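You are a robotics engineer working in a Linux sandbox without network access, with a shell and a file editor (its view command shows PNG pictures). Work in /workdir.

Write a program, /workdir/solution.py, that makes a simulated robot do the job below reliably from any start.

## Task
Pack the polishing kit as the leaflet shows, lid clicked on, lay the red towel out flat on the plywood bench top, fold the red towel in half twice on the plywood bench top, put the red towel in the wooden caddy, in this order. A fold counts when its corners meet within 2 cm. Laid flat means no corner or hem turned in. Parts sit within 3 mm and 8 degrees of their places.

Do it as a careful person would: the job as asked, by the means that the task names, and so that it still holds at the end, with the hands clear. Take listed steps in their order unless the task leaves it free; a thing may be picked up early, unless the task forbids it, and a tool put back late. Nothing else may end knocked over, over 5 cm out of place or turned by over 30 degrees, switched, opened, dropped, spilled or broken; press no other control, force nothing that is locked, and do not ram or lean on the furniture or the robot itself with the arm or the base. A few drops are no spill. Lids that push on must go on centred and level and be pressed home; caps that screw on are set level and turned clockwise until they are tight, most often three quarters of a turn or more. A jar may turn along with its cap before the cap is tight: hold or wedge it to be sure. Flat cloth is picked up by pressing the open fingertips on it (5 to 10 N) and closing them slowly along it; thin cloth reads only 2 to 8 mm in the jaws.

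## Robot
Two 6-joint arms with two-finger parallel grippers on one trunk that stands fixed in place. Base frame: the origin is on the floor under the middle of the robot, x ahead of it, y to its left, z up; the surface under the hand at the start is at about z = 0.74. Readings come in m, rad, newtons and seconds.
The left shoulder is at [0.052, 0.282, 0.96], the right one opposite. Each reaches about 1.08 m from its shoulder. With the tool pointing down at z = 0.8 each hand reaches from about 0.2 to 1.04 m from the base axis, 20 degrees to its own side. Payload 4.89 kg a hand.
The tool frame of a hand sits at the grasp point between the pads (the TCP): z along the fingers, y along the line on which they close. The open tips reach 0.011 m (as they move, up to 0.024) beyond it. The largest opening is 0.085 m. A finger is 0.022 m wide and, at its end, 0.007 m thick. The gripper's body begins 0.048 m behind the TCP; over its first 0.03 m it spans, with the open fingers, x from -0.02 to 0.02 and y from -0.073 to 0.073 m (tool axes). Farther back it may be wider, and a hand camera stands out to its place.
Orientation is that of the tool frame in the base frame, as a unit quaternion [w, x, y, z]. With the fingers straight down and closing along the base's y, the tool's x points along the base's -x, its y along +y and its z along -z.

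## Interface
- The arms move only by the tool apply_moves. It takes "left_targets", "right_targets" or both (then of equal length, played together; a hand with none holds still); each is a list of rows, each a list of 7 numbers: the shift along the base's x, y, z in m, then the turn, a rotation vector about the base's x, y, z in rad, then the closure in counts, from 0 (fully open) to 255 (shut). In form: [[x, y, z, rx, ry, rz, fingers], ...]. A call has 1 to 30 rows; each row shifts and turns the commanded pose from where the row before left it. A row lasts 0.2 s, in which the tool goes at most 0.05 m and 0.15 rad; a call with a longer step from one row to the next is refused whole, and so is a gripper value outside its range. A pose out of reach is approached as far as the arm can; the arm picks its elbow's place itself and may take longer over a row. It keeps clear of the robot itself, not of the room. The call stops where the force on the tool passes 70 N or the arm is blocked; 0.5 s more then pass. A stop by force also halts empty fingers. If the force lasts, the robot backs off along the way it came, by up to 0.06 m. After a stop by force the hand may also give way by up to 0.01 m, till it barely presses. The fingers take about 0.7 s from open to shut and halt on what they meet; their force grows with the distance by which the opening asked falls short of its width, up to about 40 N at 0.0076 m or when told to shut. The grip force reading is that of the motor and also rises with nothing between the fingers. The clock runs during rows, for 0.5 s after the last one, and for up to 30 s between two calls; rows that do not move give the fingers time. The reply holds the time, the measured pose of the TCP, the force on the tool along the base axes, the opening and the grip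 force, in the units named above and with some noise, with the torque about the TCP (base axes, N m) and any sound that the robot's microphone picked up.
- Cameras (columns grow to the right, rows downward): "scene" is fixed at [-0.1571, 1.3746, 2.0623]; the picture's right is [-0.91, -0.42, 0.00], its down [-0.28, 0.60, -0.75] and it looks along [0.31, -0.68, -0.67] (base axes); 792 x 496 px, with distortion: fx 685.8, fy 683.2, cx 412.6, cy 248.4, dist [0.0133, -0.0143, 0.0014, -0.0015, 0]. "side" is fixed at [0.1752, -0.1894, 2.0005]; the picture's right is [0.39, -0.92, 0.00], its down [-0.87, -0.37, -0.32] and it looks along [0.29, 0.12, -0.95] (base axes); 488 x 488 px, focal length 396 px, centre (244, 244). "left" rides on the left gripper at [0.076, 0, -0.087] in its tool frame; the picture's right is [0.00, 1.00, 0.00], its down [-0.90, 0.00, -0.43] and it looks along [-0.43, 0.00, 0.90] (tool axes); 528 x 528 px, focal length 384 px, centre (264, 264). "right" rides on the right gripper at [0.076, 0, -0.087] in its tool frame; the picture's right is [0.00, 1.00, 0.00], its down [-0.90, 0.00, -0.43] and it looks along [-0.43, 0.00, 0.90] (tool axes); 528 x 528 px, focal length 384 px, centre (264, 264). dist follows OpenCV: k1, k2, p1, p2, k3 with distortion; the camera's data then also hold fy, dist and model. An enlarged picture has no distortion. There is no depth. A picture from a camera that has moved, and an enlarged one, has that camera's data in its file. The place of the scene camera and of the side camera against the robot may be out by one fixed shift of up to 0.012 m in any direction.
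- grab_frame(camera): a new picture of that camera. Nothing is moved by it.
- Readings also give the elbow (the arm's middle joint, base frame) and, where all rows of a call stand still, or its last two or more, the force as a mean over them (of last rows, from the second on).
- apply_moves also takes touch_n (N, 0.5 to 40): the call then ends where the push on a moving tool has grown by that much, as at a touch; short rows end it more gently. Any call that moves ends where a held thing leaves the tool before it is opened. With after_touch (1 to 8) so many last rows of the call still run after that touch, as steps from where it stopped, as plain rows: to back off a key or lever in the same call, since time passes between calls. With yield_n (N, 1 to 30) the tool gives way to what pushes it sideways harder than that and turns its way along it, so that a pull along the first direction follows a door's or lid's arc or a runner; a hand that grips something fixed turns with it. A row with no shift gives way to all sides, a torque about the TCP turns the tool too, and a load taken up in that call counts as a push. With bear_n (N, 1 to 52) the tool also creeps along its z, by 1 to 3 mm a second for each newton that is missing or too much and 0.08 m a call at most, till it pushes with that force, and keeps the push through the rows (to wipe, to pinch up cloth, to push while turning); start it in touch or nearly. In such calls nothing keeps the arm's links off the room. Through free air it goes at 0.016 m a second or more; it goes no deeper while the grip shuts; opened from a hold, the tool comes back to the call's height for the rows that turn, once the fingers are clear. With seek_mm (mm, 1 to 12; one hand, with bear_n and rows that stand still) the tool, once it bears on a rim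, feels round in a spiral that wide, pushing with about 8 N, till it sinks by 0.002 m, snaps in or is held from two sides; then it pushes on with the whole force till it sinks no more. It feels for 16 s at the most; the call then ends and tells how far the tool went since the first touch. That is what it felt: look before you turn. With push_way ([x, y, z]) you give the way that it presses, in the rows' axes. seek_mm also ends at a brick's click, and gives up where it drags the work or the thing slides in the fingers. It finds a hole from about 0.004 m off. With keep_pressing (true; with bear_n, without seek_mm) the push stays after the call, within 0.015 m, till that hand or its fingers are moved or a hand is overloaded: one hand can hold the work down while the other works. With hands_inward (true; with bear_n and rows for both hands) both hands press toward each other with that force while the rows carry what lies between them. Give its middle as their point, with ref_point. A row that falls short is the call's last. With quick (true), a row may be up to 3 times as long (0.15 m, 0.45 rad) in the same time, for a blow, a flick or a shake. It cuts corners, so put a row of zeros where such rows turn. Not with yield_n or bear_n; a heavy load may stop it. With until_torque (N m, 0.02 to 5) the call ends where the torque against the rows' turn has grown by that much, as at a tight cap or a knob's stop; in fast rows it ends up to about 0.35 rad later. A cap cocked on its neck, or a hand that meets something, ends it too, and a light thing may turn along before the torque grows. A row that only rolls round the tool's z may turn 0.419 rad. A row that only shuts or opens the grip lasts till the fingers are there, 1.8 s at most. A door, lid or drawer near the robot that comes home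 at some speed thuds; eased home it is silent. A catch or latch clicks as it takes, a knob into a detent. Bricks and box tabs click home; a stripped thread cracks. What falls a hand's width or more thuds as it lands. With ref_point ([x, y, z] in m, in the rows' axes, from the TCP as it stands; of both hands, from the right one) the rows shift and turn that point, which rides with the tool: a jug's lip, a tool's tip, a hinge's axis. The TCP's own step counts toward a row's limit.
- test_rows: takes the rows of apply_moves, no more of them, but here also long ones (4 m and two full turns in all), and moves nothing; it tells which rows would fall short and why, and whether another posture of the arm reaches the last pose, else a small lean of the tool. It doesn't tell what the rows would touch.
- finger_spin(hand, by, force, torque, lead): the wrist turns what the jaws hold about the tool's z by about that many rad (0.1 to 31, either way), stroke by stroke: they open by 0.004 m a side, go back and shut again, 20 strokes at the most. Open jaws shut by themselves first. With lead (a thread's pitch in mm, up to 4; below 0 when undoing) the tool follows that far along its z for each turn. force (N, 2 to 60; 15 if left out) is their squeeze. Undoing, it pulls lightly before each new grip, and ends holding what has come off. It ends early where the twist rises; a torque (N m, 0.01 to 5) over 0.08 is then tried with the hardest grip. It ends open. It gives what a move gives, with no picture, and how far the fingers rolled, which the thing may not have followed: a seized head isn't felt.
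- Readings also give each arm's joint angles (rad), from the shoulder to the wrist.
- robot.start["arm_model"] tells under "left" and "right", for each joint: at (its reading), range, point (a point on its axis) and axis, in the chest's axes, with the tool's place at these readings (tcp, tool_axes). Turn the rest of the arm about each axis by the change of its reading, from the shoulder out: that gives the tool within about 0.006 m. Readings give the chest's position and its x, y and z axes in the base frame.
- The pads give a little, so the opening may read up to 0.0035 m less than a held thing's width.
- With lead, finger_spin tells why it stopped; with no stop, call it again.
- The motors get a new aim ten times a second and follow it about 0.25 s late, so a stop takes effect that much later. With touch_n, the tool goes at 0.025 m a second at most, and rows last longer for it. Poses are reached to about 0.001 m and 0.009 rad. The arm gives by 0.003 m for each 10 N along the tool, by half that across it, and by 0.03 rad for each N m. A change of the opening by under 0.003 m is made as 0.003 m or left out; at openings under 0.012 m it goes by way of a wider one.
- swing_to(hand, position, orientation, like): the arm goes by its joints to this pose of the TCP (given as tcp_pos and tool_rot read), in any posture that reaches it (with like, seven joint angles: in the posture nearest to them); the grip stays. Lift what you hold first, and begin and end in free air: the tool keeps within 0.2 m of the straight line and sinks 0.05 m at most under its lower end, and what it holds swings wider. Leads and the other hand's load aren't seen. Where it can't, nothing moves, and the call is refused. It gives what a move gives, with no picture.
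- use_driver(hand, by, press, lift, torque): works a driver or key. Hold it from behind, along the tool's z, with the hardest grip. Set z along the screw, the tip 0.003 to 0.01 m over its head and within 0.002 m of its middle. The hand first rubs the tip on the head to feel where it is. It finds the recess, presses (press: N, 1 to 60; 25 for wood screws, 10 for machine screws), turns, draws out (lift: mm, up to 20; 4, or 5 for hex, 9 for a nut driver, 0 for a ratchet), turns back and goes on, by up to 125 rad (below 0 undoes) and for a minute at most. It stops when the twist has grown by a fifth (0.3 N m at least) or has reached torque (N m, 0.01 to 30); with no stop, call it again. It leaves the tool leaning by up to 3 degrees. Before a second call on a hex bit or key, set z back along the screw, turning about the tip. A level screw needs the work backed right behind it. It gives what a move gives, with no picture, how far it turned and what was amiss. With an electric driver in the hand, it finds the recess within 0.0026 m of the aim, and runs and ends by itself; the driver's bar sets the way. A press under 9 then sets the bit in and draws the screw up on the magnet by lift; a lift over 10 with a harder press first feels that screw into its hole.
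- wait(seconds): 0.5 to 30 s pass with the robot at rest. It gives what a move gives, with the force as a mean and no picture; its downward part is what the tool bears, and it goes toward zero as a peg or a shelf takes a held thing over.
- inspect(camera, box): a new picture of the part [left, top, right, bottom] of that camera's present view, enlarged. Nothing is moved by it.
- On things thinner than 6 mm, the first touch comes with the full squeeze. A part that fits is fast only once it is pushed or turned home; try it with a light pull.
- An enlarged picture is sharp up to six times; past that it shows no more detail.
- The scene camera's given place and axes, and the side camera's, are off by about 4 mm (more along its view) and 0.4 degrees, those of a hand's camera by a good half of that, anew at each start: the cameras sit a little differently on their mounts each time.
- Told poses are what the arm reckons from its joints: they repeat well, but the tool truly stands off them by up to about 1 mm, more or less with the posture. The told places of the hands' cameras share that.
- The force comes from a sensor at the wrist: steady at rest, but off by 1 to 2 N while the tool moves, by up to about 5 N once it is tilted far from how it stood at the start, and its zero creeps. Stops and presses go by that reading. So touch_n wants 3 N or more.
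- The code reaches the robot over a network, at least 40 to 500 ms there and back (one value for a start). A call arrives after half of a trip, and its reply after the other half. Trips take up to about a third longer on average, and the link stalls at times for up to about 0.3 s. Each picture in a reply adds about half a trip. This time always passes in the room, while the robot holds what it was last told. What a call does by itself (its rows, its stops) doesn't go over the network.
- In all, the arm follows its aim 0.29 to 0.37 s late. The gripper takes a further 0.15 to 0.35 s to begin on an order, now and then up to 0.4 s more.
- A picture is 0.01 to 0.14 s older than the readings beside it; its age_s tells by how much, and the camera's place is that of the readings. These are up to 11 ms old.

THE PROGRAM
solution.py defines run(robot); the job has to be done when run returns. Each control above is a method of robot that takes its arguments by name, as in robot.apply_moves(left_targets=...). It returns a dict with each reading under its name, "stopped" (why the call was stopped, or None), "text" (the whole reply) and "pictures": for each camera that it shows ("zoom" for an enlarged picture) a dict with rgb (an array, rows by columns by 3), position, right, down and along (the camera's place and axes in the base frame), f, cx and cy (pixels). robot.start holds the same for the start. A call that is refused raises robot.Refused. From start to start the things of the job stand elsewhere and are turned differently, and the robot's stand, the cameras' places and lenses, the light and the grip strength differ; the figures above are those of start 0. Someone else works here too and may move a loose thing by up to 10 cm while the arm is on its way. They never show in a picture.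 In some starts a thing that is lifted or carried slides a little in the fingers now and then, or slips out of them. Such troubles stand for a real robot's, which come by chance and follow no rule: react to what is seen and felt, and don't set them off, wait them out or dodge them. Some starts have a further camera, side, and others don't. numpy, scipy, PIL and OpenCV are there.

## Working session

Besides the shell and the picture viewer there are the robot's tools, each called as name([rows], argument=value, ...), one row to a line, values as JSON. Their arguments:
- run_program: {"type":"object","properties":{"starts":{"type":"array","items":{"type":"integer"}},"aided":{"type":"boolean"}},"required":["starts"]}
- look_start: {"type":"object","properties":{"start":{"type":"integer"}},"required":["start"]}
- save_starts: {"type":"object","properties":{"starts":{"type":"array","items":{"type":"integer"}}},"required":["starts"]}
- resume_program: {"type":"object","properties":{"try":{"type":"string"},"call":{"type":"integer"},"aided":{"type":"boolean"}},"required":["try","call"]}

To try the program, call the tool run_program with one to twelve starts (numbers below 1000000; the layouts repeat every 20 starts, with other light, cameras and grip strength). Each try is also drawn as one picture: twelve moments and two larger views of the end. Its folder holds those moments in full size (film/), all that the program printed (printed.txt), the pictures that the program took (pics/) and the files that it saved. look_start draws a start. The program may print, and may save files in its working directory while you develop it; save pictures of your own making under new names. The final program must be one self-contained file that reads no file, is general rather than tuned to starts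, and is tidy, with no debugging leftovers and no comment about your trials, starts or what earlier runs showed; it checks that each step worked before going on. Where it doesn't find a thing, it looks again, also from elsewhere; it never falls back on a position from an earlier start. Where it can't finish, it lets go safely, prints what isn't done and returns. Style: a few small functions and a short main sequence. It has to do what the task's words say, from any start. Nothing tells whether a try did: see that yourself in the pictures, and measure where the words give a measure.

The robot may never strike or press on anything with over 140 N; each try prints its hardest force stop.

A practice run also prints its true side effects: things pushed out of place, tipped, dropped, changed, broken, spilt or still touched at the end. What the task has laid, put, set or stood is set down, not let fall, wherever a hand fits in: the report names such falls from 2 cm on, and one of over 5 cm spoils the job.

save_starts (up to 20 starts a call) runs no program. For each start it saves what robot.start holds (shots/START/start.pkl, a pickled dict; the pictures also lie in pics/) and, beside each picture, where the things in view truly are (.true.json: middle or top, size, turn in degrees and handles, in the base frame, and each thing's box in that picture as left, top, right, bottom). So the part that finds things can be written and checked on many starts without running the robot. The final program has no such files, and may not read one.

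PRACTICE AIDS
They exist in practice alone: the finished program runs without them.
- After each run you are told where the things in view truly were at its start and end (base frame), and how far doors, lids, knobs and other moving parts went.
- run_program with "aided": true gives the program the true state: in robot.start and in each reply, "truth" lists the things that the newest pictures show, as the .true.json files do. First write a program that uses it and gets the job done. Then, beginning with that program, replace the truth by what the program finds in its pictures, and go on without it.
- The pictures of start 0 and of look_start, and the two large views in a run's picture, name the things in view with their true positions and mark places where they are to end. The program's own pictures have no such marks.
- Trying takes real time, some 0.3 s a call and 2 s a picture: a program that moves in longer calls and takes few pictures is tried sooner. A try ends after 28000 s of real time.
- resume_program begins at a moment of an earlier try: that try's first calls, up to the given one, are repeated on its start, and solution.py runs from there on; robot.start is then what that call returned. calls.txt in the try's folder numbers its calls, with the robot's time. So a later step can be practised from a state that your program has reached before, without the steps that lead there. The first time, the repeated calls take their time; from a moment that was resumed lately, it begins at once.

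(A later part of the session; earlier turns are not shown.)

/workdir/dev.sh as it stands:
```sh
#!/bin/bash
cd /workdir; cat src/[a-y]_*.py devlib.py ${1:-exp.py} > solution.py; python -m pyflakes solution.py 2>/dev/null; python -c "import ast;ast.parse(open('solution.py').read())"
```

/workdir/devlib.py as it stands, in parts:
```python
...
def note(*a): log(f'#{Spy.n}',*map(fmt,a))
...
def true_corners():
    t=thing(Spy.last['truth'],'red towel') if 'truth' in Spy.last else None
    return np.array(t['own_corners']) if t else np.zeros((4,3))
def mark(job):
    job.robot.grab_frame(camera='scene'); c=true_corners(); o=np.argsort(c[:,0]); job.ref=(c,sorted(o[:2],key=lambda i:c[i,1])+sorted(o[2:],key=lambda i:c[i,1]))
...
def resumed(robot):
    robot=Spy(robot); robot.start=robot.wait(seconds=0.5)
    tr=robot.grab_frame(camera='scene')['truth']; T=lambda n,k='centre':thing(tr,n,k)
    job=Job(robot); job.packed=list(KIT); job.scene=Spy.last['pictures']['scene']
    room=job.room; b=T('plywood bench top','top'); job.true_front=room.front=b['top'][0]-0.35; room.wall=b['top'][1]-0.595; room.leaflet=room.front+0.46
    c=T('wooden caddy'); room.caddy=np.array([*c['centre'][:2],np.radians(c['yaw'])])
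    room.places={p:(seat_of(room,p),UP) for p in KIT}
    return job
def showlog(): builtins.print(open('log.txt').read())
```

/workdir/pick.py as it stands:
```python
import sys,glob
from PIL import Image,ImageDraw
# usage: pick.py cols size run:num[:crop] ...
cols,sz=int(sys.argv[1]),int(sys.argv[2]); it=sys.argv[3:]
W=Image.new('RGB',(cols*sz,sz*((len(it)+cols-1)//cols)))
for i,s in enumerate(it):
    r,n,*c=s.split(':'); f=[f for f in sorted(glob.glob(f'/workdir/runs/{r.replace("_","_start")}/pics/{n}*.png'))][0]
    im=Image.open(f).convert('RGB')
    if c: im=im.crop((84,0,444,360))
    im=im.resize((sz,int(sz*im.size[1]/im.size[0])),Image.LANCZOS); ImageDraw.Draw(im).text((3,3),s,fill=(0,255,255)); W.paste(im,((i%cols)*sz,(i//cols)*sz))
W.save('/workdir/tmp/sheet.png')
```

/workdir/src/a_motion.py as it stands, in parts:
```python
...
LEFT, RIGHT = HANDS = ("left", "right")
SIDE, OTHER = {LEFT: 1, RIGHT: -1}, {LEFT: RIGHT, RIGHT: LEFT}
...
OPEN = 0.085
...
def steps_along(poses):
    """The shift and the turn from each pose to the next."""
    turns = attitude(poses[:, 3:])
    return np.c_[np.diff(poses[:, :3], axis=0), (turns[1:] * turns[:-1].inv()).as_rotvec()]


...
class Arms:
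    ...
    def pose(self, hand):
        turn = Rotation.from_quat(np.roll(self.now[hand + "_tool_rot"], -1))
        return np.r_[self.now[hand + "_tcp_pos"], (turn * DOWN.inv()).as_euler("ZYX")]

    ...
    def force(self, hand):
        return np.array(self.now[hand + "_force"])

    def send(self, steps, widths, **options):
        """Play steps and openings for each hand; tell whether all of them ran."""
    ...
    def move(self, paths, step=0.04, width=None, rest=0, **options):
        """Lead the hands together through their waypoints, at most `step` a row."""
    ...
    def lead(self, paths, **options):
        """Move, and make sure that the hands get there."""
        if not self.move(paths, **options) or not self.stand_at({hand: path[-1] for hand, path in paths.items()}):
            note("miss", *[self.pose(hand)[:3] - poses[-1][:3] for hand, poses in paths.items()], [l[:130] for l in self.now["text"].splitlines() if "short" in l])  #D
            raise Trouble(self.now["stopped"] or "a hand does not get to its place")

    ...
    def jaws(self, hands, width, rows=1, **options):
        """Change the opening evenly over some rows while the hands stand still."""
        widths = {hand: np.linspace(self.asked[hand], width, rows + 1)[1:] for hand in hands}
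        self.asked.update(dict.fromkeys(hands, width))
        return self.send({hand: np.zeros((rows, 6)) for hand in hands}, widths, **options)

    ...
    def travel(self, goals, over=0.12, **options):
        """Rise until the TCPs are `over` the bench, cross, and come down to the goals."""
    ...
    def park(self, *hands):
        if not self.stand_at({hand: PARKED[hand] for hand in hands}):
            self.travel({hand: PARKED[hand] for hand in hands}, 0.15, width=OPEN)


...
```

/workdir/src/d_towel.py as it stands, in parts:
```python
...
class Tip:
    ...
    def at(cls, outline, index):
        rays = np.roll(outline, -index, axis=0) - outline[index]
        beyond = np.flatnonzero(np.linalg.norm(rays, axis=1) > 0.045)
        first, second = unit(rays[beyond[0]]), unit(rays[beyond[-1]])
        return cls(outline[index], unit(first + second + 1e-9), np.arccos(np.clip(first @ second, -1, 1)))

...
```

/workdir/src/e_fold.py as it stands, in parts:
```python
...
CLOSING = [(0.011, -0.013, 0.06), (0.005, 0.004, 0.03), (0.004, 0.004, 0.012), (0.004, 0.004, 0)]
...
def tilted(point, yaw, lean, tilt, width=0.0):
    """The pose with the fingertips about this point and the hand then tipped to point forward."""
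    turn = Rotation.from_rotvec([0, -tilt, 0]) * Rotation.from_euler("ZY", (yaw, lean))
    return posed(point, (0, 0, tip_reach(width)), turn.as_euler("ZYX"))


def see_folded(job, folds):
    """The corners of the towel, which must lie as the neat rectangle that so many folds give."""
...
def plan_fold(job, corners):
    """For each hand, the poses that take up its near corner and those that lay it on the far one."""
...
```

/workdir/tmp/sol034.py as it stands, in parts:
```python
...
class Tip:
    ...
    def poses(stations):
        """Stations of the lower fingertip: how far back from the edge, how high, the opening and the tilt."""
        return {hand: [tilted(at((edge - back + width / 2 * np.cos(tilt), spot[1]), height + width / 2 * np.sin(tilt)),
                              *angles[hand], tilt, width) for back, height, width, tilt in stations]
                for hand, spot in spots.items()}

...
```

View /workdir/runs/070_start23/film.png

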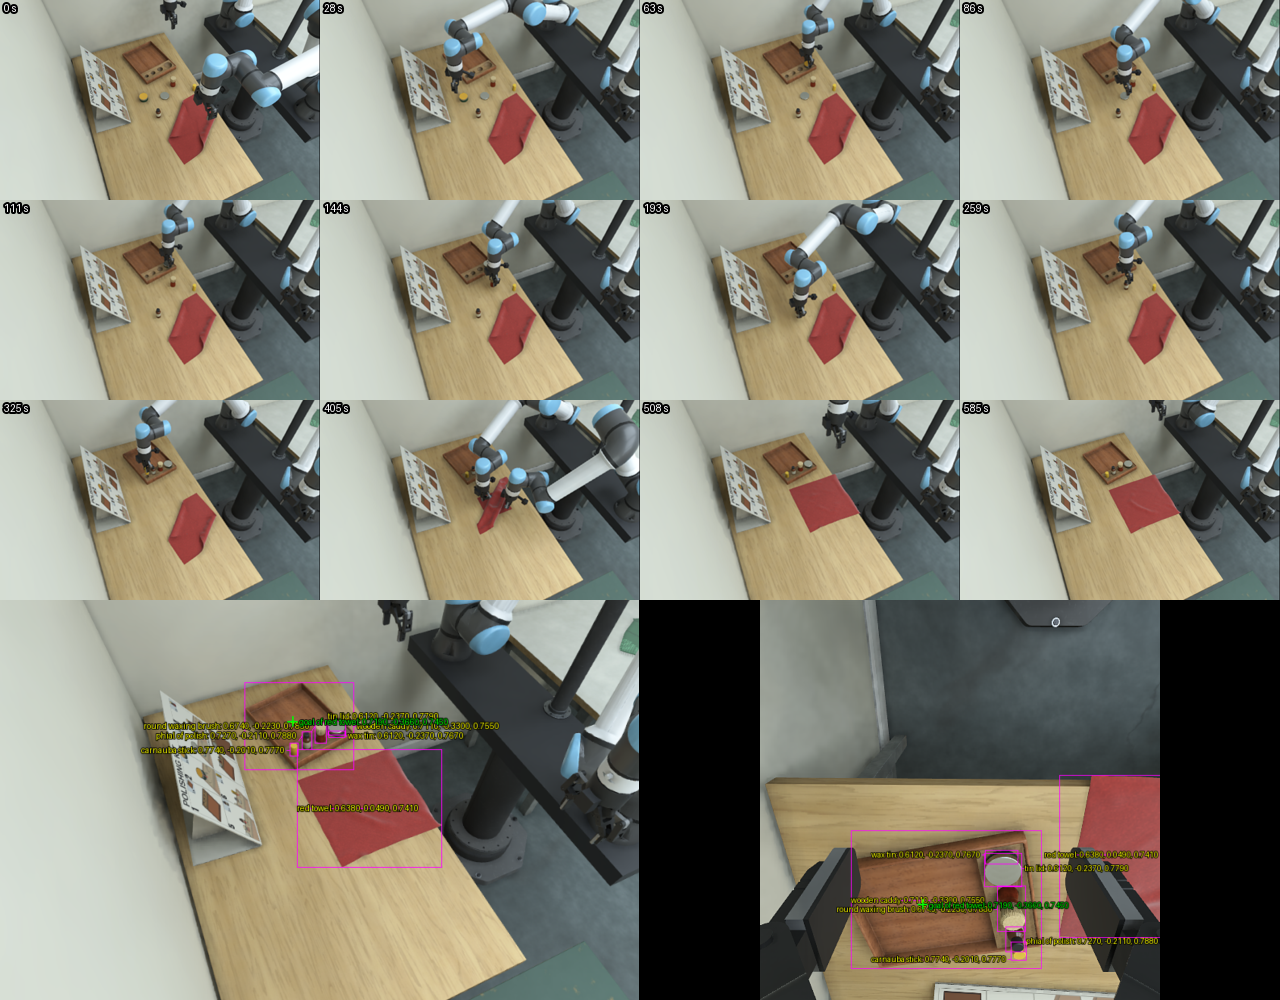

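```bash
cd /workdir && python pick.py 2 700 070_23:270:c 070_23:291:c 070_23:316:c 070_23:255:c
```

```text
(no output)
```

View /workdir/tmp/sheet.png

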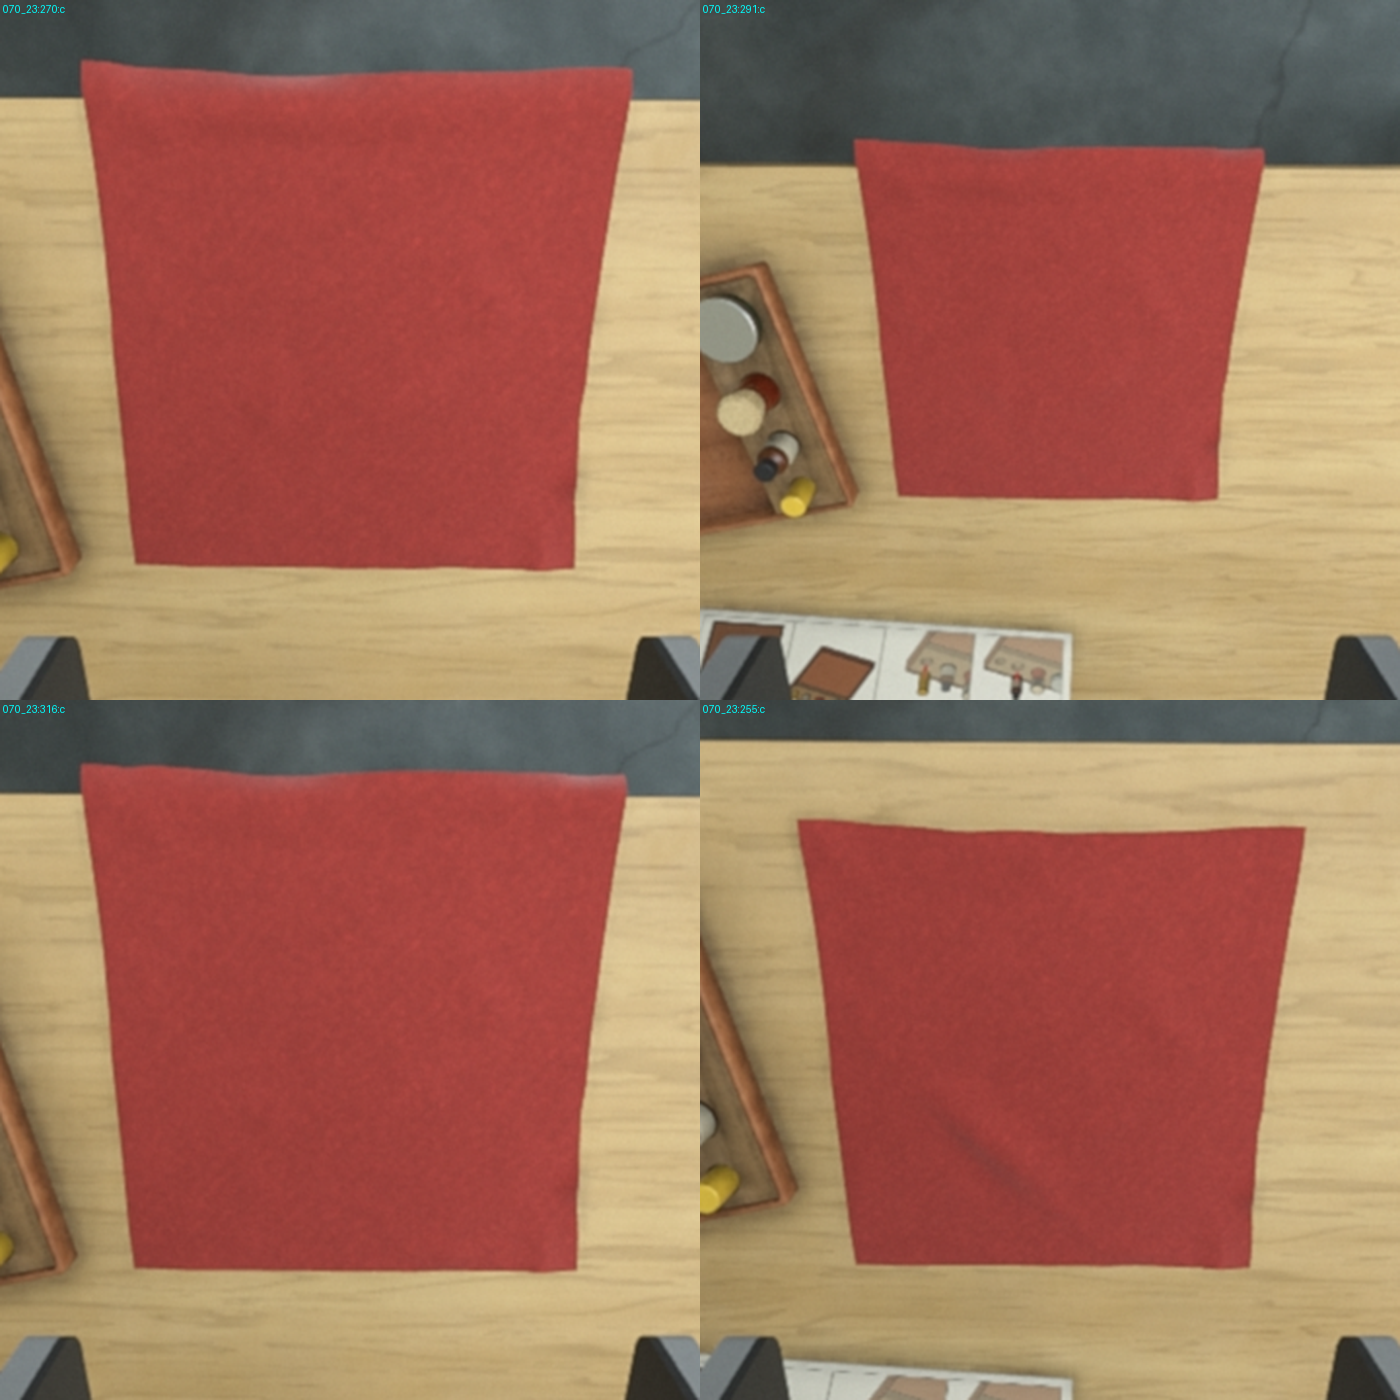

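```bash
cd /workdir && cat > exp2.py <<'E'
def run(robot):
    job=resumed(robot); arms=job.arms; job.room.front-=0.0015
    corners=see_folded(job,0); job.room.front=job.true_front-0.0015
    note('corners',corners.reshape(4,2)-[job.true_front,0]); note('true',true_corners()-[job.true_front,0,0.74])
    paths,laying=plan_fold(job,corners)
    arms.park(RIGHT); mark(job)
    def st(tag):
        job.robot.grab_frame(camera=LEFT); c=true_corners()[job.ref[1][:2]]
        note(tag,'corners',(c-[job.true_front,0,0.74])[:,[0,2]].ravel(),'err',*[arms.pose(h)[:3]-paths[h][tag][:3] for h in HANDS],'F',arms.force(LEFT).round(0),arms.force(RIGHT).round(0),'w',np.array([arms.width(h) for h in HANDS]))
    arms.travel({hand: poses[0] for hand, poses in paths.items()}, 0.1, width=OPEN); st(0)
    for k in (1,2,3):
        arms.lead({hand: poses[k:k+1] for hand, poses in paths.items()}, step=0.015, rest=1); st(k)
    for stage, (_, _, width) in enumerate(CLOSING, 4):
        arms.move({hand: [poses[stage]] for hand, poses in paths.items()}, step=0.006, width=width); st(stage)
    showlog()
E
./dev.sh exp2.py
```

```text
(no output)
```

resume_program(try="070_start23", call=230, aided=true)

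```text
start 23: the program ran to its end; ended at 505 s after 27 calls; force stops 0; side effects: shop towel is still touched; picture: runs/071_start23/film.png
truly, at the start (base frame, m): wooden caddy middle [0.713, -0.334, 0.755], turned 12.0 degrees; wax tin middle [0.852, -0.062, 0.755], turned -25.0 degrees; round waxing brush middle [0.646, -0.088, 0.776], turned -176.0 degrees; phial of polish middle [0.817, 0.087, 0.776], turned -41.0 degrees; carnauba stick middle [0.542, -0.001, 0.765], turned 26.0 degrees; tin lid middle [0.728, -0.029, 0.745], turned 57.0 degrees; red towel middle [0.667, 0.217, 0.744], its own corners [[0.629, 0.185, 0.742], [0.538, 0.026, 0.741], [0.664, 0.259, 0.742], [0.808, 0.4, 0.741]], 68% lying open; plywood bench top top [0.84, 0.015, 0.74], turned -90.0 degrees; wooden caddy top [0.72, -0.37, 0.745], turned 12.0 degrees
truly, at the end (base frame, m): wooden caddy middle [0.711, -0.33, 0.755], turned 12.0 degrees; wax tin middle [0.612, -0.237, 0.767], turned -24.0 degrees; round waxing brush middle [0.674, -0.223, 0.788], turned -176.0 degrees; phial of polish middle [0.727, -0.211, 0.788], turned -32.0 degrees; carnauba stick middle [0.774, -0.201, 0.777], turned 38.0 degrees; tin lid middle [0.612, -0.237, 0.779], turned 58.0 degrees; red towel middle [0.634, 0.047, 0.741], its own corners [[0.476, 0.206, 0.744], [0.473, -0.115, 0.754], [0.798, -0.113, 0.741], [0.792, 0.216, 0.741]], 98% lying open; plywood bench top top [0.84, 0.015, 0.74], turned -90.0 degrees; wooden caddy top [0.719, -0.366, 0.745], turned 12.0 degrees
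#6 FOLDS 0 open 0.990 top 6 box 333x327 fill 0.937 area 0.962 diag 459 463
#6 front [-3.5]
#6 corners [[-0.02 -0.11]
 [-0.02  0.21]
 [ 0.3  -0.11]
 [ 0.3   0.21]]
#6 true [[-0.02  0.21 -0.  ]
 [-0.02 -0.12 -0.  ]
 [ 0.31 -0.12  0.  ]
 [ 0.31  0.21  0.  ]]
#9 fold -0.300 0.900 (0, 0)
#13 0 corners [-20.  -3. -16.  -4.] err [ 0.  -0.1 -0.6] [ 0.6  0.5 -0.2] F [0. 0. 0.] [0. 1. 1.] w [85.1 85.1]
#15 1 corners [-20.  -3. -16.  -4.] err [ 0.5 -0.1  0.9] [-0.3 -0.6 -0.3] F [ 2.  0. -1.] [ 2. -1.  2.] w [85.1 85.1]
#17 2 corners [-20.  -3. -16.  -4.] err [-0.3  0.2 -0.1] [ 0.3 -0.2  0.1] F [ 2.  0. -1.] [ 1. -1.  2.] w [85.1 85.1]
#19 3 corners [-20.  -3. -16.  -4.] err [ 0.  -0.  -0.2] [-0.2  0.2  0.4] F [ 2.  0. -1.] [ 1. -1.  2.] w [85.1 85.1]
#21 4 corners [-20.  -3. -16.  -4.] err [ 0.6 -0.4 -0. ] [-0.3  0.6 -0.8] F [ 2.  0. -1.] [ 2. -1.  2.] w [60.5 60.5]
#23 5 corners [-17.  13.  -9.   8.] err [-0.6  0.3 -0.2] [ 0.6 -0.7  0.1] F [ 2. -0. -1.] [ 1. -1.  1.] w [30.4 30.4]
#25 6 corners [-18.  14.  -9.   8.] err [0.8 1.  0.3] [-0.2  0.2  0.6] F [ 2.  0. -1.] [ 2. -1.  2.] w [12.3 12.3]
#27 7 corners [-17.  14. -14.   4.] err [-0.8 -0.7 -0.1] [-0.  -0.2 -0.5] F [2. 0. 0.] [ 1. -1.  2.] w [7.7 2.1]
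```

```bash
cd /workdir; grep -h -B3 "shut w" runs/06[6-9]*/log.txt runs/070*/log.txt | grep "overhang\|shut\| fold " | cut -c1-110 | awk '/overhang/{o=$0} / fold /{f=$4} /shut/{sub(/.*overhang/,"",o); sub(/-100.*/,"",o); print o,f,$3,$4,$6,$7,$8}' | head -70
```

```text
 [17.6 20.4] true [  15.   15.  0.700 1.9 1.6 [-11 -11 313
 [20.2 18.6] true [  17.   12.  0.600 2.4 2.4 [-11 -9 307
 [22.8 21.5] true [24. 23. 18. 16.] 0.600 85.2 4.0 [-23 -26 -23
 [19.7 21.2] true [22. 21. 13.  7.] 0.600 85.2 3.6 [-27 -26 -13
 [21.4 23.3] true [  22.   18.  0.700 1.5 1.5 [-15 -14 305
 [21.  17.7] true [  19.   17.  0.700 2.2 2.2 [-11 -10 308
 [22.8 22.1] true [28. 27. 19. 19.] 0.700 85.1 4.1 [-25 -28 -21
 [22.6 21.9] true [24. 23. 15. 11.] 0.700 85.1 4.8 [-27 -28 -8
 [18.9 17.8] true [  18.   18.  0.900 1.9 1.9 [-13 -12 310
 [20.8 18.7] true [  18.   14.  1.000 2.9 2.9 [-12 -9 312
 [22.4 22.7] true [25. 24. 20. 19.] 1.000 85.2 4.0 [-17 -17 -15
 [18.4 18.3] true [  17.   14.  1.000 2.0 2.0 [ -9 -13
 [20. 18.] true [  19.   17.  1.000 2.7 2.7 [-14 -13 312
 [22.  22.3] true [24. 24. 18. 16.] 1.000 85.3 4.4 [-19 -21 -16
 [22.9 19.2] true [  17.   14.  0.700 2.1 2.1 [-14 -8 306
 [22.8 23.1] true [  18.   18.  0.700 2.9 2.9 [-12 -12 306
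 [21. 21.] true [23. 21. 21. 19.] 0.700 85.3 4.4 [-15 -14 -20
 [19.4 22.8] true [22. 21. 20. 16.] 0.700 85.3 4.4 [-16 -13 -21
 [22.  21.7] true [26. 25. 24. 15.] 0.700 85.3 4.4 [-19 -13 -26
 [18.5 20.2] true [  19.   19.  0.700 1.9 1.9 [-13 -12 306
 [19.2 18.9] true [  20.   16.  0.700 3.0 3.7 [-11 -9 306
 [21.5 21.2] true [27. 27. 20. 19.] 0.700 85.1 4.1 [-19 -24 -18
 [21.9 21.8] true [28. 26. 24. 21.] 0.700 85.1 4.1 [-24 -29 -24
 [20.8 22.5] true [27. 25. 24. 22.] 0.700 85.1 4.1 [-15 -27 -24
 [19.8 23.1] true [28. 27. 24. 22.] 0.700 85.1 4.1 [-20 -25 -26
 [20.5 22. ] true [28. 27. 24. 20.] 0.700 85.1 4.1 [ -1 -20
 [19.9 21.5] true [  18.   17.  0.900 1.9 1.9 [-13 -13 310
 [22.7 21.9] true [  18.   17.  1.000 2.8 2.5 [-14 -14 311
 [20.4 20.2] true [22. 21. 20. 20.] 1.000 85.3 4.3 [-16 -18 -20
 [22.4 19.5] true [  21.   16.  1.000 1.7 2.0 [-16 -10 308
 [22.9 21.9] true [  22.   21.  1.000 2.5 2.5 [-14 -16 309
 [20.  21.6] true [25. 25. 19. 16.] 1.000 84.8 3.9 [-20 -19 -17
 [19.  19.3] true [25. 25. 21. 20.] 1.000 84.8 3.9 [-22 -16 -22
 [22.1 22.1] true [27. 26. 24. 18.] 1.000 84.8 3.9 [-19 -12 -22
 [22.  21.8] true [30. 27. 25. 16.] 1.000 84.8 3.9 [-24 -14 -31
 [17.5 20.7] true [  17.   14.  0.900 2.0 1.7 [-10 -12 317
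 [17.1 20.8] true [  16.   13.  1.000 3.1 2.5 [ -9 -12
 [21.4 22.1] true [21. 18. 18. 18.] 1.000 85.1 3.9 [-17 -15 -20
 [21.4 20.5] true [24. 22. 20. 16.] 1.000 85.1 3.9 [-20 -19 -27
 [22.5 20.2] true [30. 23. 21. 16.] 1.000 85.1 4.8 [-18 -17 -18
 [22.8 21.5] true [25. 13. 12.  9.] 1.000 85.1 4.5 [ -9 -8
 [20.8 23.5] true [  19.   18.  0.900 1.9 1.9 [-11 -10 314
 [18.8 21.8] true [  17.   16.  1.000 2.7 2.7 [ -9 -10
 [22.2 23.1] true [23. 22. 19. 17.] 1.000 84.8 4.9 [-17 -12 -20
 [22.7 21.9] true [23. 22. 21. 18.] 1.000 84.8 4.9 [-19 -17 -27
 [20.8 22.5] true [24. 22. 20. 17.] 1.000 84.8 4.9 [-16 -15 -23
 [21.3 21.5] true [22. 22. 21. 14.] 1.000 84.8 4.9 [-12 -14 -30
 [16.6 19.5] true [  18.   16.  0.700 1.4 2.2 [-11 -11 308
 [19.2 21.5] true [  17.   16.  0.600 3.6 2.5 [-12 -10 305
 [22.5 21.5] true [23. 21. 16.  9.] 0.600 85.3 4.0 [-19 -7 -21
 [22.5 23.8] true [27. 26. 23. 12.] 0.600 85.3 4.0 [-12 -3 -26
 [20.7 20.3] true [  16.   15.  0.700 1.7 1.7 [-10 -8 315
 [16.4 20. ] true [  15.    9.  0.700 4.4 2.3 [ -2 -8
 [22.8 21.1] true [27. 21. 13.  8.] 0.700 85.3 4.0 [-25 -7 -22
 [21.4 20.7] true [26. 19. 16.  7.] 0.700 85.3 4.4 [-21 -4 -29
 [20.8 20.7] true [28. 23. 20.  7.] 0.700 85.3 4.8 [-18 -8 -31
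 [22.1 20. ] true [28. 25. 14.  8.] 0.700 85.3 5.3 [-19 -9 -38
 [19.9 25.6] true [  18.   17.  0.700 1.4 2.2 [-13 -17 307
 [21.  18.3] true [  17.   13.  0.600 2.5 2.5 [ -9 -8
 [21.  18.3] true [  17.   13.  0.600 85.0 4.3 [-18 -20 -16
 [21.  18.3] true [  17.   13.  0.600 85.0 4.3 [-18 -22 -21
 [21.  18.3] true [  17.   13.  0.600 85.0 4.3 [ -9 -15
 [20.4 21.6] true [  16.   16.  0.700 1.7 1.7 [ -9 -7
 [19.1 18.6] true [  17.   15.  0.700 2.3 3.6 [ -8 -8
 [19.1 18.6] true [  17.   15.  0.700 85.3 4.4 [-15 -16 -16
 [19.1 18.6] true [  17.   15.  0.700 85.3 4.4 [-11 -10 -15
 [19.1 18.6] true [  17.   15.  0.700 85.3 3.2 [ -2 0
 [21.5 21.9] true [  18.   16.  0.900 1.6 1.6 [-13 -9 313
 [19.7 16.8] true [  13.   13.  1.000 2.3 2.3 [ -7 -6
 [19.7 16.8] true [  13.   13.  1.000 84.8 4.0 [-14 -14 -16
```

```bash
cd /workdir && cat > exp2.py <<'E'
def glide(arms, paths, widths, rows):
    steps={h:steps_along(np.array([arms.pose(h),*p])) for h,p in paths.items()}
    arms.asked.update(dict.fromkeys(paths,widths[-1]))
    return arms.send(steps,{h:widths for h in paths})
def run(robot):
    job=resumed(robot); arms=job.arms; room=job.room
    corners=see_folded(job,0); job.room.front=job.true_front-0.0015
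    for var in (0,1,2,0):
        paths,laying=plan_fold(job,corners); tilt=0.9
        mark(job)
        def P(h,back,height,width): return tilted(at((room.front-back+width/2*np.cos(tilt),paths[h][0][1]),height+width/2*np.sin(tilt)),-SIDE[h]*np.pi/2,0,tilt,width)
        def st(tag):
            job.robot.grab_frame(camera=LEFT); c=true_corners()[job.ref[1]]
            note(var,tag,'corners',(c[:2]-[job.true_front,0,0.74])[:,[0,2]].ravel(),'far',(c-job.ref[0][job.ref[1]])[2:,0],'w',np.array([arms.width(h) for h in HANDS]))
        arms.travel({hand: poses[0] for hand, poses in paths.items()}, 0.1, width=OPEN)
        arms.lead({hand: poses[1:4] for hand, poses in paths.items()}, step=0.015, rest=1); st('under')
        b0,b1,h1=[(0.003,0.004,0.004),(0.003,0.007,0.006),(0.005,0.005,0.0)][var]
        arms.move({h:[P(h,b0,-0.02,OPEN),P(h,b1,h1,OPEN)] for h in HANDS},step=0.006); st('up')
        ws=np.linspace(OPEN,0,15)[1:]
        glide(arms,{h:[P(h,b1,max(h1,0.004),w) for w in ws] for h in HANDS},list(ws),14); st('shut')
        arms.jaws(list(paths), 0.03, rows=2)
        arms.move({hand: poses[1::-1] for hand, poses in paths.items()}, step=0.012)
    showlog()
E
./dev.sh exp2.py
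```

```text
(no output)
```

resume_program(try="070_start23", call=230, aided=true)

```text
start 23: the program ran to its end; ended at 559 s after 58 calls; force stops 0; side effects: none; picture: runs/072_start23/film.png
truly, at the start (base frame, m): wooden caddy middle [0.713, -0.334, 0.755], turned 12.0 degrees; wax tin middle [0.852, -0.062, 0.755], turned -25.0 degrees; round waxing brush middle [0.646, -0.088, 0.776], turned -176.0 degrees; phial of polish middle [0.817, 0.087, 0.776], turned -41.0 degrees; carnauba stick middle [0.542, -0.001, 0.765], turned 26.0 degrees; tin lid middle [0.728, -0.029, 0.745], turned 57.0 degrees; red towel middle [0.667, 0.217, 0.744], its own corners [[0.629, 0.185, 0.742], [0.538, 0.026, 0.741], [0.664, 0.259, 0.742], [0.808, 0.4, 0.741]], 68% lying open; plywood bench top top [0.84, 0.015, 0.74], turned -90.0 degrees; wooden caddy top [0.72, -0.37, 0.745], turned 12.0 degrees
truly, at the end (base frame, m): wooden caddy middle [0.711, -0.33, 0.755], turned 12.0 degrees; wax tin middle [0.612, -0.237, 0.767], turned -24.0 degrees; round waxing brush middle [0.674, -0.223, 0.788], turned -176.0 degrees; phial of polish middle [0.727, -0.211, 0.788], turned -32.0 degrees; carnauba stick middle [0.774, -0.201, 0.777], turned 38.0 degrees; tin lid middle [0.612, -0.237, 0.779], turned 58.0 degrees; red towel middle [0.632, 0.046, 0.74], its own corners [[0.471, 0.211, 0.731], [0.468, -0.116, 0.728], [0.793, -0.117, 0.741], [0.795, 0.212, 0.741]], 99% lying open; plywood bench top top [0.84, 0.015, 0.74], turned -90.0 degrees; wooden caddy top [0.719, -0.366, 0.745], turned 12.0 degrees
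#6 FOLDS 0 open 0.990 top 6 box 333x329 fill 0.933 area 0.962 diag 459 463
#6 front [-3.5]
#9 fold -0.300 0.900 (0, 0)
#13 0 under corners [-20.  -3. -16.  -4.] far [0. 0.] w [85.1 85.1]
#15 0 up corners [-18.  14. -15.  14.] far [0. 0.] w [85.1 85.1]
#17 0 shut corners [-19.  16. -16.  14.] far [-1.  0.] w [1.8 2.1]
#22 fold -0.300 0.900 (0, 0)
#26 1 under corners [-21.  -4. -17.  -4.] far [0. 0.] w [84.7 85.1]
#28 1 up corners [-20.  14. -16.  13.] far [0. 0.] w [84.7 85.1]
#30 1 shut corners [-21.  16. -17.  14.] far [ 0. -1.] w [1.8 1.8]
#35 fold -0.300 0.900 (0, 0)
#39 2 under corners [-22.  -4. -18.  -5.] far [0. 0.] w [85.1 85.1]
#41 2 up corners [-21.  11. -17.  10.] far [0. 0.] w [85.1 85.1]
#43 2 shut corners [-22.  16. -18.  13.] far [-2.  0.] w [2.1 2.1]
#48 fold -0.300 0.900 (0, 0)
#52 0 under corners [-22. -10. -18.  -6.] far [0. 0.] w [85.1 84.7]
#54 0 up corners [-22.  16. -17.  13.] far [0. 0.] w [85.1 84.7]
#56 0 shut corners [-22.  17. -18.  15.] far [-1. -2.] w [2.1 2.1]
```

```bash
cd /workdir && cat tmp/fs.py; for s in 22 24; do echo == $s; grep -A40 "FOLDS 1" runs/070_start$s/log.txt | grep -v "slid open\|^#[0-9]* ! " | cut -c1-170; done; python tmp/fs.py 069
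```

```text
import re,glob,sys,numpy as np
def arr(s): return [int(x) for x in re.findall(r'-?\d+',s)]
rows={1:[],2:[]}
for r in sorted(sum([glob.glob(f'runs/{p}*/log.txt') for p in sys.argv[1:]],[])):
    L=open(r).read().split('\n'); k=0
    for i,l in enumerate(L):
        if re.match(r'#\d+ fold ',l):
            k+=1; tilt=float(l.split()[3]); rest=L[i+1:i+8]
            try:
                sh=next(x for x in rest if 'shut w' in x); dn=next(x for x in rest if 'down w' in x); f=next(x for x in rest if 'FOLDS' in x)
            except StopIteration: continue
            oh=[x for x in L[:i] if 'overhang' in x][-1]; est=np.array(re.search(r'overhang \[(.*?)\]',oh).group(1).split(),float); tr=np.array(re.search(r'true \[(.*?)\]',oh).group(1).split()[:2],float)
            X=lambda s:arr(re.search(r' x \[(.*?)\]',s).group(1)); M=lambda s:arr(s.split('far moved')[1])[::2]
            g=re.search(r'GAP (\d+) (.*)',f); 
            print(r[5:-8].replace('start',''),f.split()[2],'t%.1f'%tilt,'oh %.0f/%.0f'%(est.mean(),tr.mean()),'shut',X(sh),'mv',M(sh),'down',X(dn),'mv',M(dn),'GAP',g.group(1),g.group(2).replace(' ',''))
== 22
#247 FOLDS 1 open 0.510 top 12 box 327x159 fill 0.962 area 0.471 GAP 4 [[-3, -3], [-3, 0]]
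#254 FOLDS 1 open 0.510 top 13 box 325x160 fill 0.955 area 0.471 GAP 3 [[2, -3], [1, -3]]
#261 overhang [20.4 19.3] true [  16.   16. -100. -100.]
#267 fold -0.300 0.700 (-0.3, -0.3)
    shut w 2.3 2.3 x [-13 -12 307 305] y [132 136 126 129] z [22 20  2  1] far moved [[-6, -2], [-6, -2]]
#279 corner 0.806 [-5.1 -1.9]
#280 corner 0.879 [-4.1  4. ]
#280 true [ -2.1 155.5] [-5.2  0.2]
    down w 2.3 2.9 x [ 8  7 22 19] y [134 138 133 137] z [31 31  2  1] far moved [[-4, 0], [-5, 1]]
#289 FOLDS 2 open 0.260 top 24 box 167x164 fill 0.943 area 0.245 GAP 7 [[2, -4], [7, -1], [4, 1]]
#297 FOLDS 2 open 0.260 top 23 box 165x164 fill 0.965 area 0.247 GAP 7 [[0, 4], [-5, 5], [-5, 1]]
#297 diamond [118.1  -2.7] [1.   0.01]
#304 FOLDS 2 open 0.260 top 23 box 167x165 fill 0.957 area 0.249 GAP 7 [[0, 4], [-5, 5], [-5, 1]]
#304 diamond [ 2.1 -0.6] [1. 0.]
#308 stow 0.004 [-0.63 -0.77] [-0.69  0.   -0.3 ]
    shut w 85.3 4.3 x [-19 -18 -13 -15] y [-3  2 -4  1] z [27 25 18 20] far moved [[5, 0], [3, 1]]
    hang 0.8 w 85.3 4.1 x [ 1  0 -1  0] y [-2  2 -4  1] z [322 321 314 317] far moved [[177, -1], [178, 0]]
      hang [[-2, 2, 268], [-2, -1, 264], [1, -5, 261], [2, 1, 268]]
#328 TRAY open 0.260 top 28 box 172x167 fill 0.938 area 0.254 GAP 12 [[-1, 6], [-1, 9], [5, 11]]
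#328 [ -85.3 -119.2]
== 24
#219 FOLDS 1 open 0.520 top 11 box 327x161 fill 0.952 area 0.473 GAP 4 [[-4, -1], [1, -2]]
#226 FOLDS 1 open 0.510 top 11 box 327x162 fill 0.943 area 0.471 GAP 4 [[1, -4], [2, 1]]
#233 overhang [20.6 17.9] true [  15.   14. -100. -100.]
#234 fold -0.300 1.000 (-0.3, -0.3)
    shut w 2.4 3.1 x [-10 -10 316 315] y [141 142 129 133] z [10 11  2  1] far moved [[0, 0], [0, 0]]
#246 corner 0.852 [2.1 0.5]
#247 corner 0.904 [4.6 8.5]
#247 true [  6.6 157.3] [2.9 5.1]
    down w 2.4 2.9 x [ 7  8 27 25] y [141 142 130 134] z [26 25  2  1] far moved [[6, 0], [5, 0]]
#256 FOLDS 2 open 0.260 top 18 box 168x164 fill 0.961 area 0.249 GAP 13 [[2, -4], [-3, 9], [-4, 8]]
#265 FOLDS 2 open 0.270 top 19 box 170x163 fill 0.952 area 0.249 GAP 13 [[2, 4], [-5, -8], [-3, -9]]
#265 diamond [111.7  -0.6] [ 1.   -0.02]
#272 FOLDS 2 open 0.270 top 19 box 171x164 fill 0.950 area 0.251 GAP 13 [[2, 4], [-4, -8], [-2, -9]]
#272 diamond [-0.3 -0.5] [1. 0.]
#276 stow 0.002 [-0.89 -0.45] [ 2.03  0.3  -0.  ]
    shut w 85.2 4.1 x [-19 -21 -15 -15] y [-2 -1  8 11] z [20 19 15 15] far moved [[4, 1], [2, 0]]
    hang 1.0 w 85.2 4.1 x [ 2  1 -1  0] y [-3 -2  7 11] z [321 322 317 316] far moved [[176, 0], [175, 0]]
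      hang [[3, -7, 269], [-3, 4, 263], [-2, 0, 264], [4, -7, 268]]
#294 TRAY open 0.260 top 22 box 170x169 fill 0.945 area 0.257 GAP 13 [[1, 5], [5, -4], [11, -4]]
#294 [ -82.3 -114.9]
069_50 1 t0.7 oh 23/18 shut [-13, -17, 307, 303] mv [-3, -1] down [5, 3, 20, 14] mv [0, 0] GAP 7 [[4,1],[7,-3]]
069_50 2 t0.6 oh 20/15 shut [-9, -8, 308, 308] mv [-7, -6] down [2, 3, 21, 21] mv [-8, -7] GAP 5 [[-1,3],[0,5],[-1,0]]
069_51 1 t0.7 oh 21/16 shut [-9, -7, 316, 314] mv [0, 0] down [6, 2, 20, 16] mv [3, 1] GAP 5 [[-4,-4],[-4,-3]]
069_51 2 t0.7 oh 19/16 shut [-8, -8, 314, 311] mv [-3, -2] down [6, 6, 27, 23] mv [-1, -1] GAP 6 [[4,-5],[1,-6],[-1,-1]]
069_52 1 t0.9 oh 22/17 shut [-13, -9, 313, 313] mv [0, 0] down [7, 5, 21, 18] mv [4, 1] GAP 4 [[-4,-2],[-3,-1]]
069_52 2 t1.0 oh 18/13 shut [-7, -6, 318, 316] mv [-1, -1] down [9, 7, 29, 27] mv [0, 0] GAP 13 [[2,-3],[-5,-1],[-10,2]]
069_53 1 t0.9 oh 21/18 shut [-10, -12, 314, 311] mv [0, 0] down [5, 1, 17, 19] mv [0, 5] GAP 5 [[-4,-3],[2,-2]]
069_53 2 t1.0 oh 20/18 shut [-13, -12, 312, 309] mv [-2, -2] down [2, 1, 25, 22] mv [2, 2] GAP 9 [[4,-4],[-1,3],[-3,3]]
```

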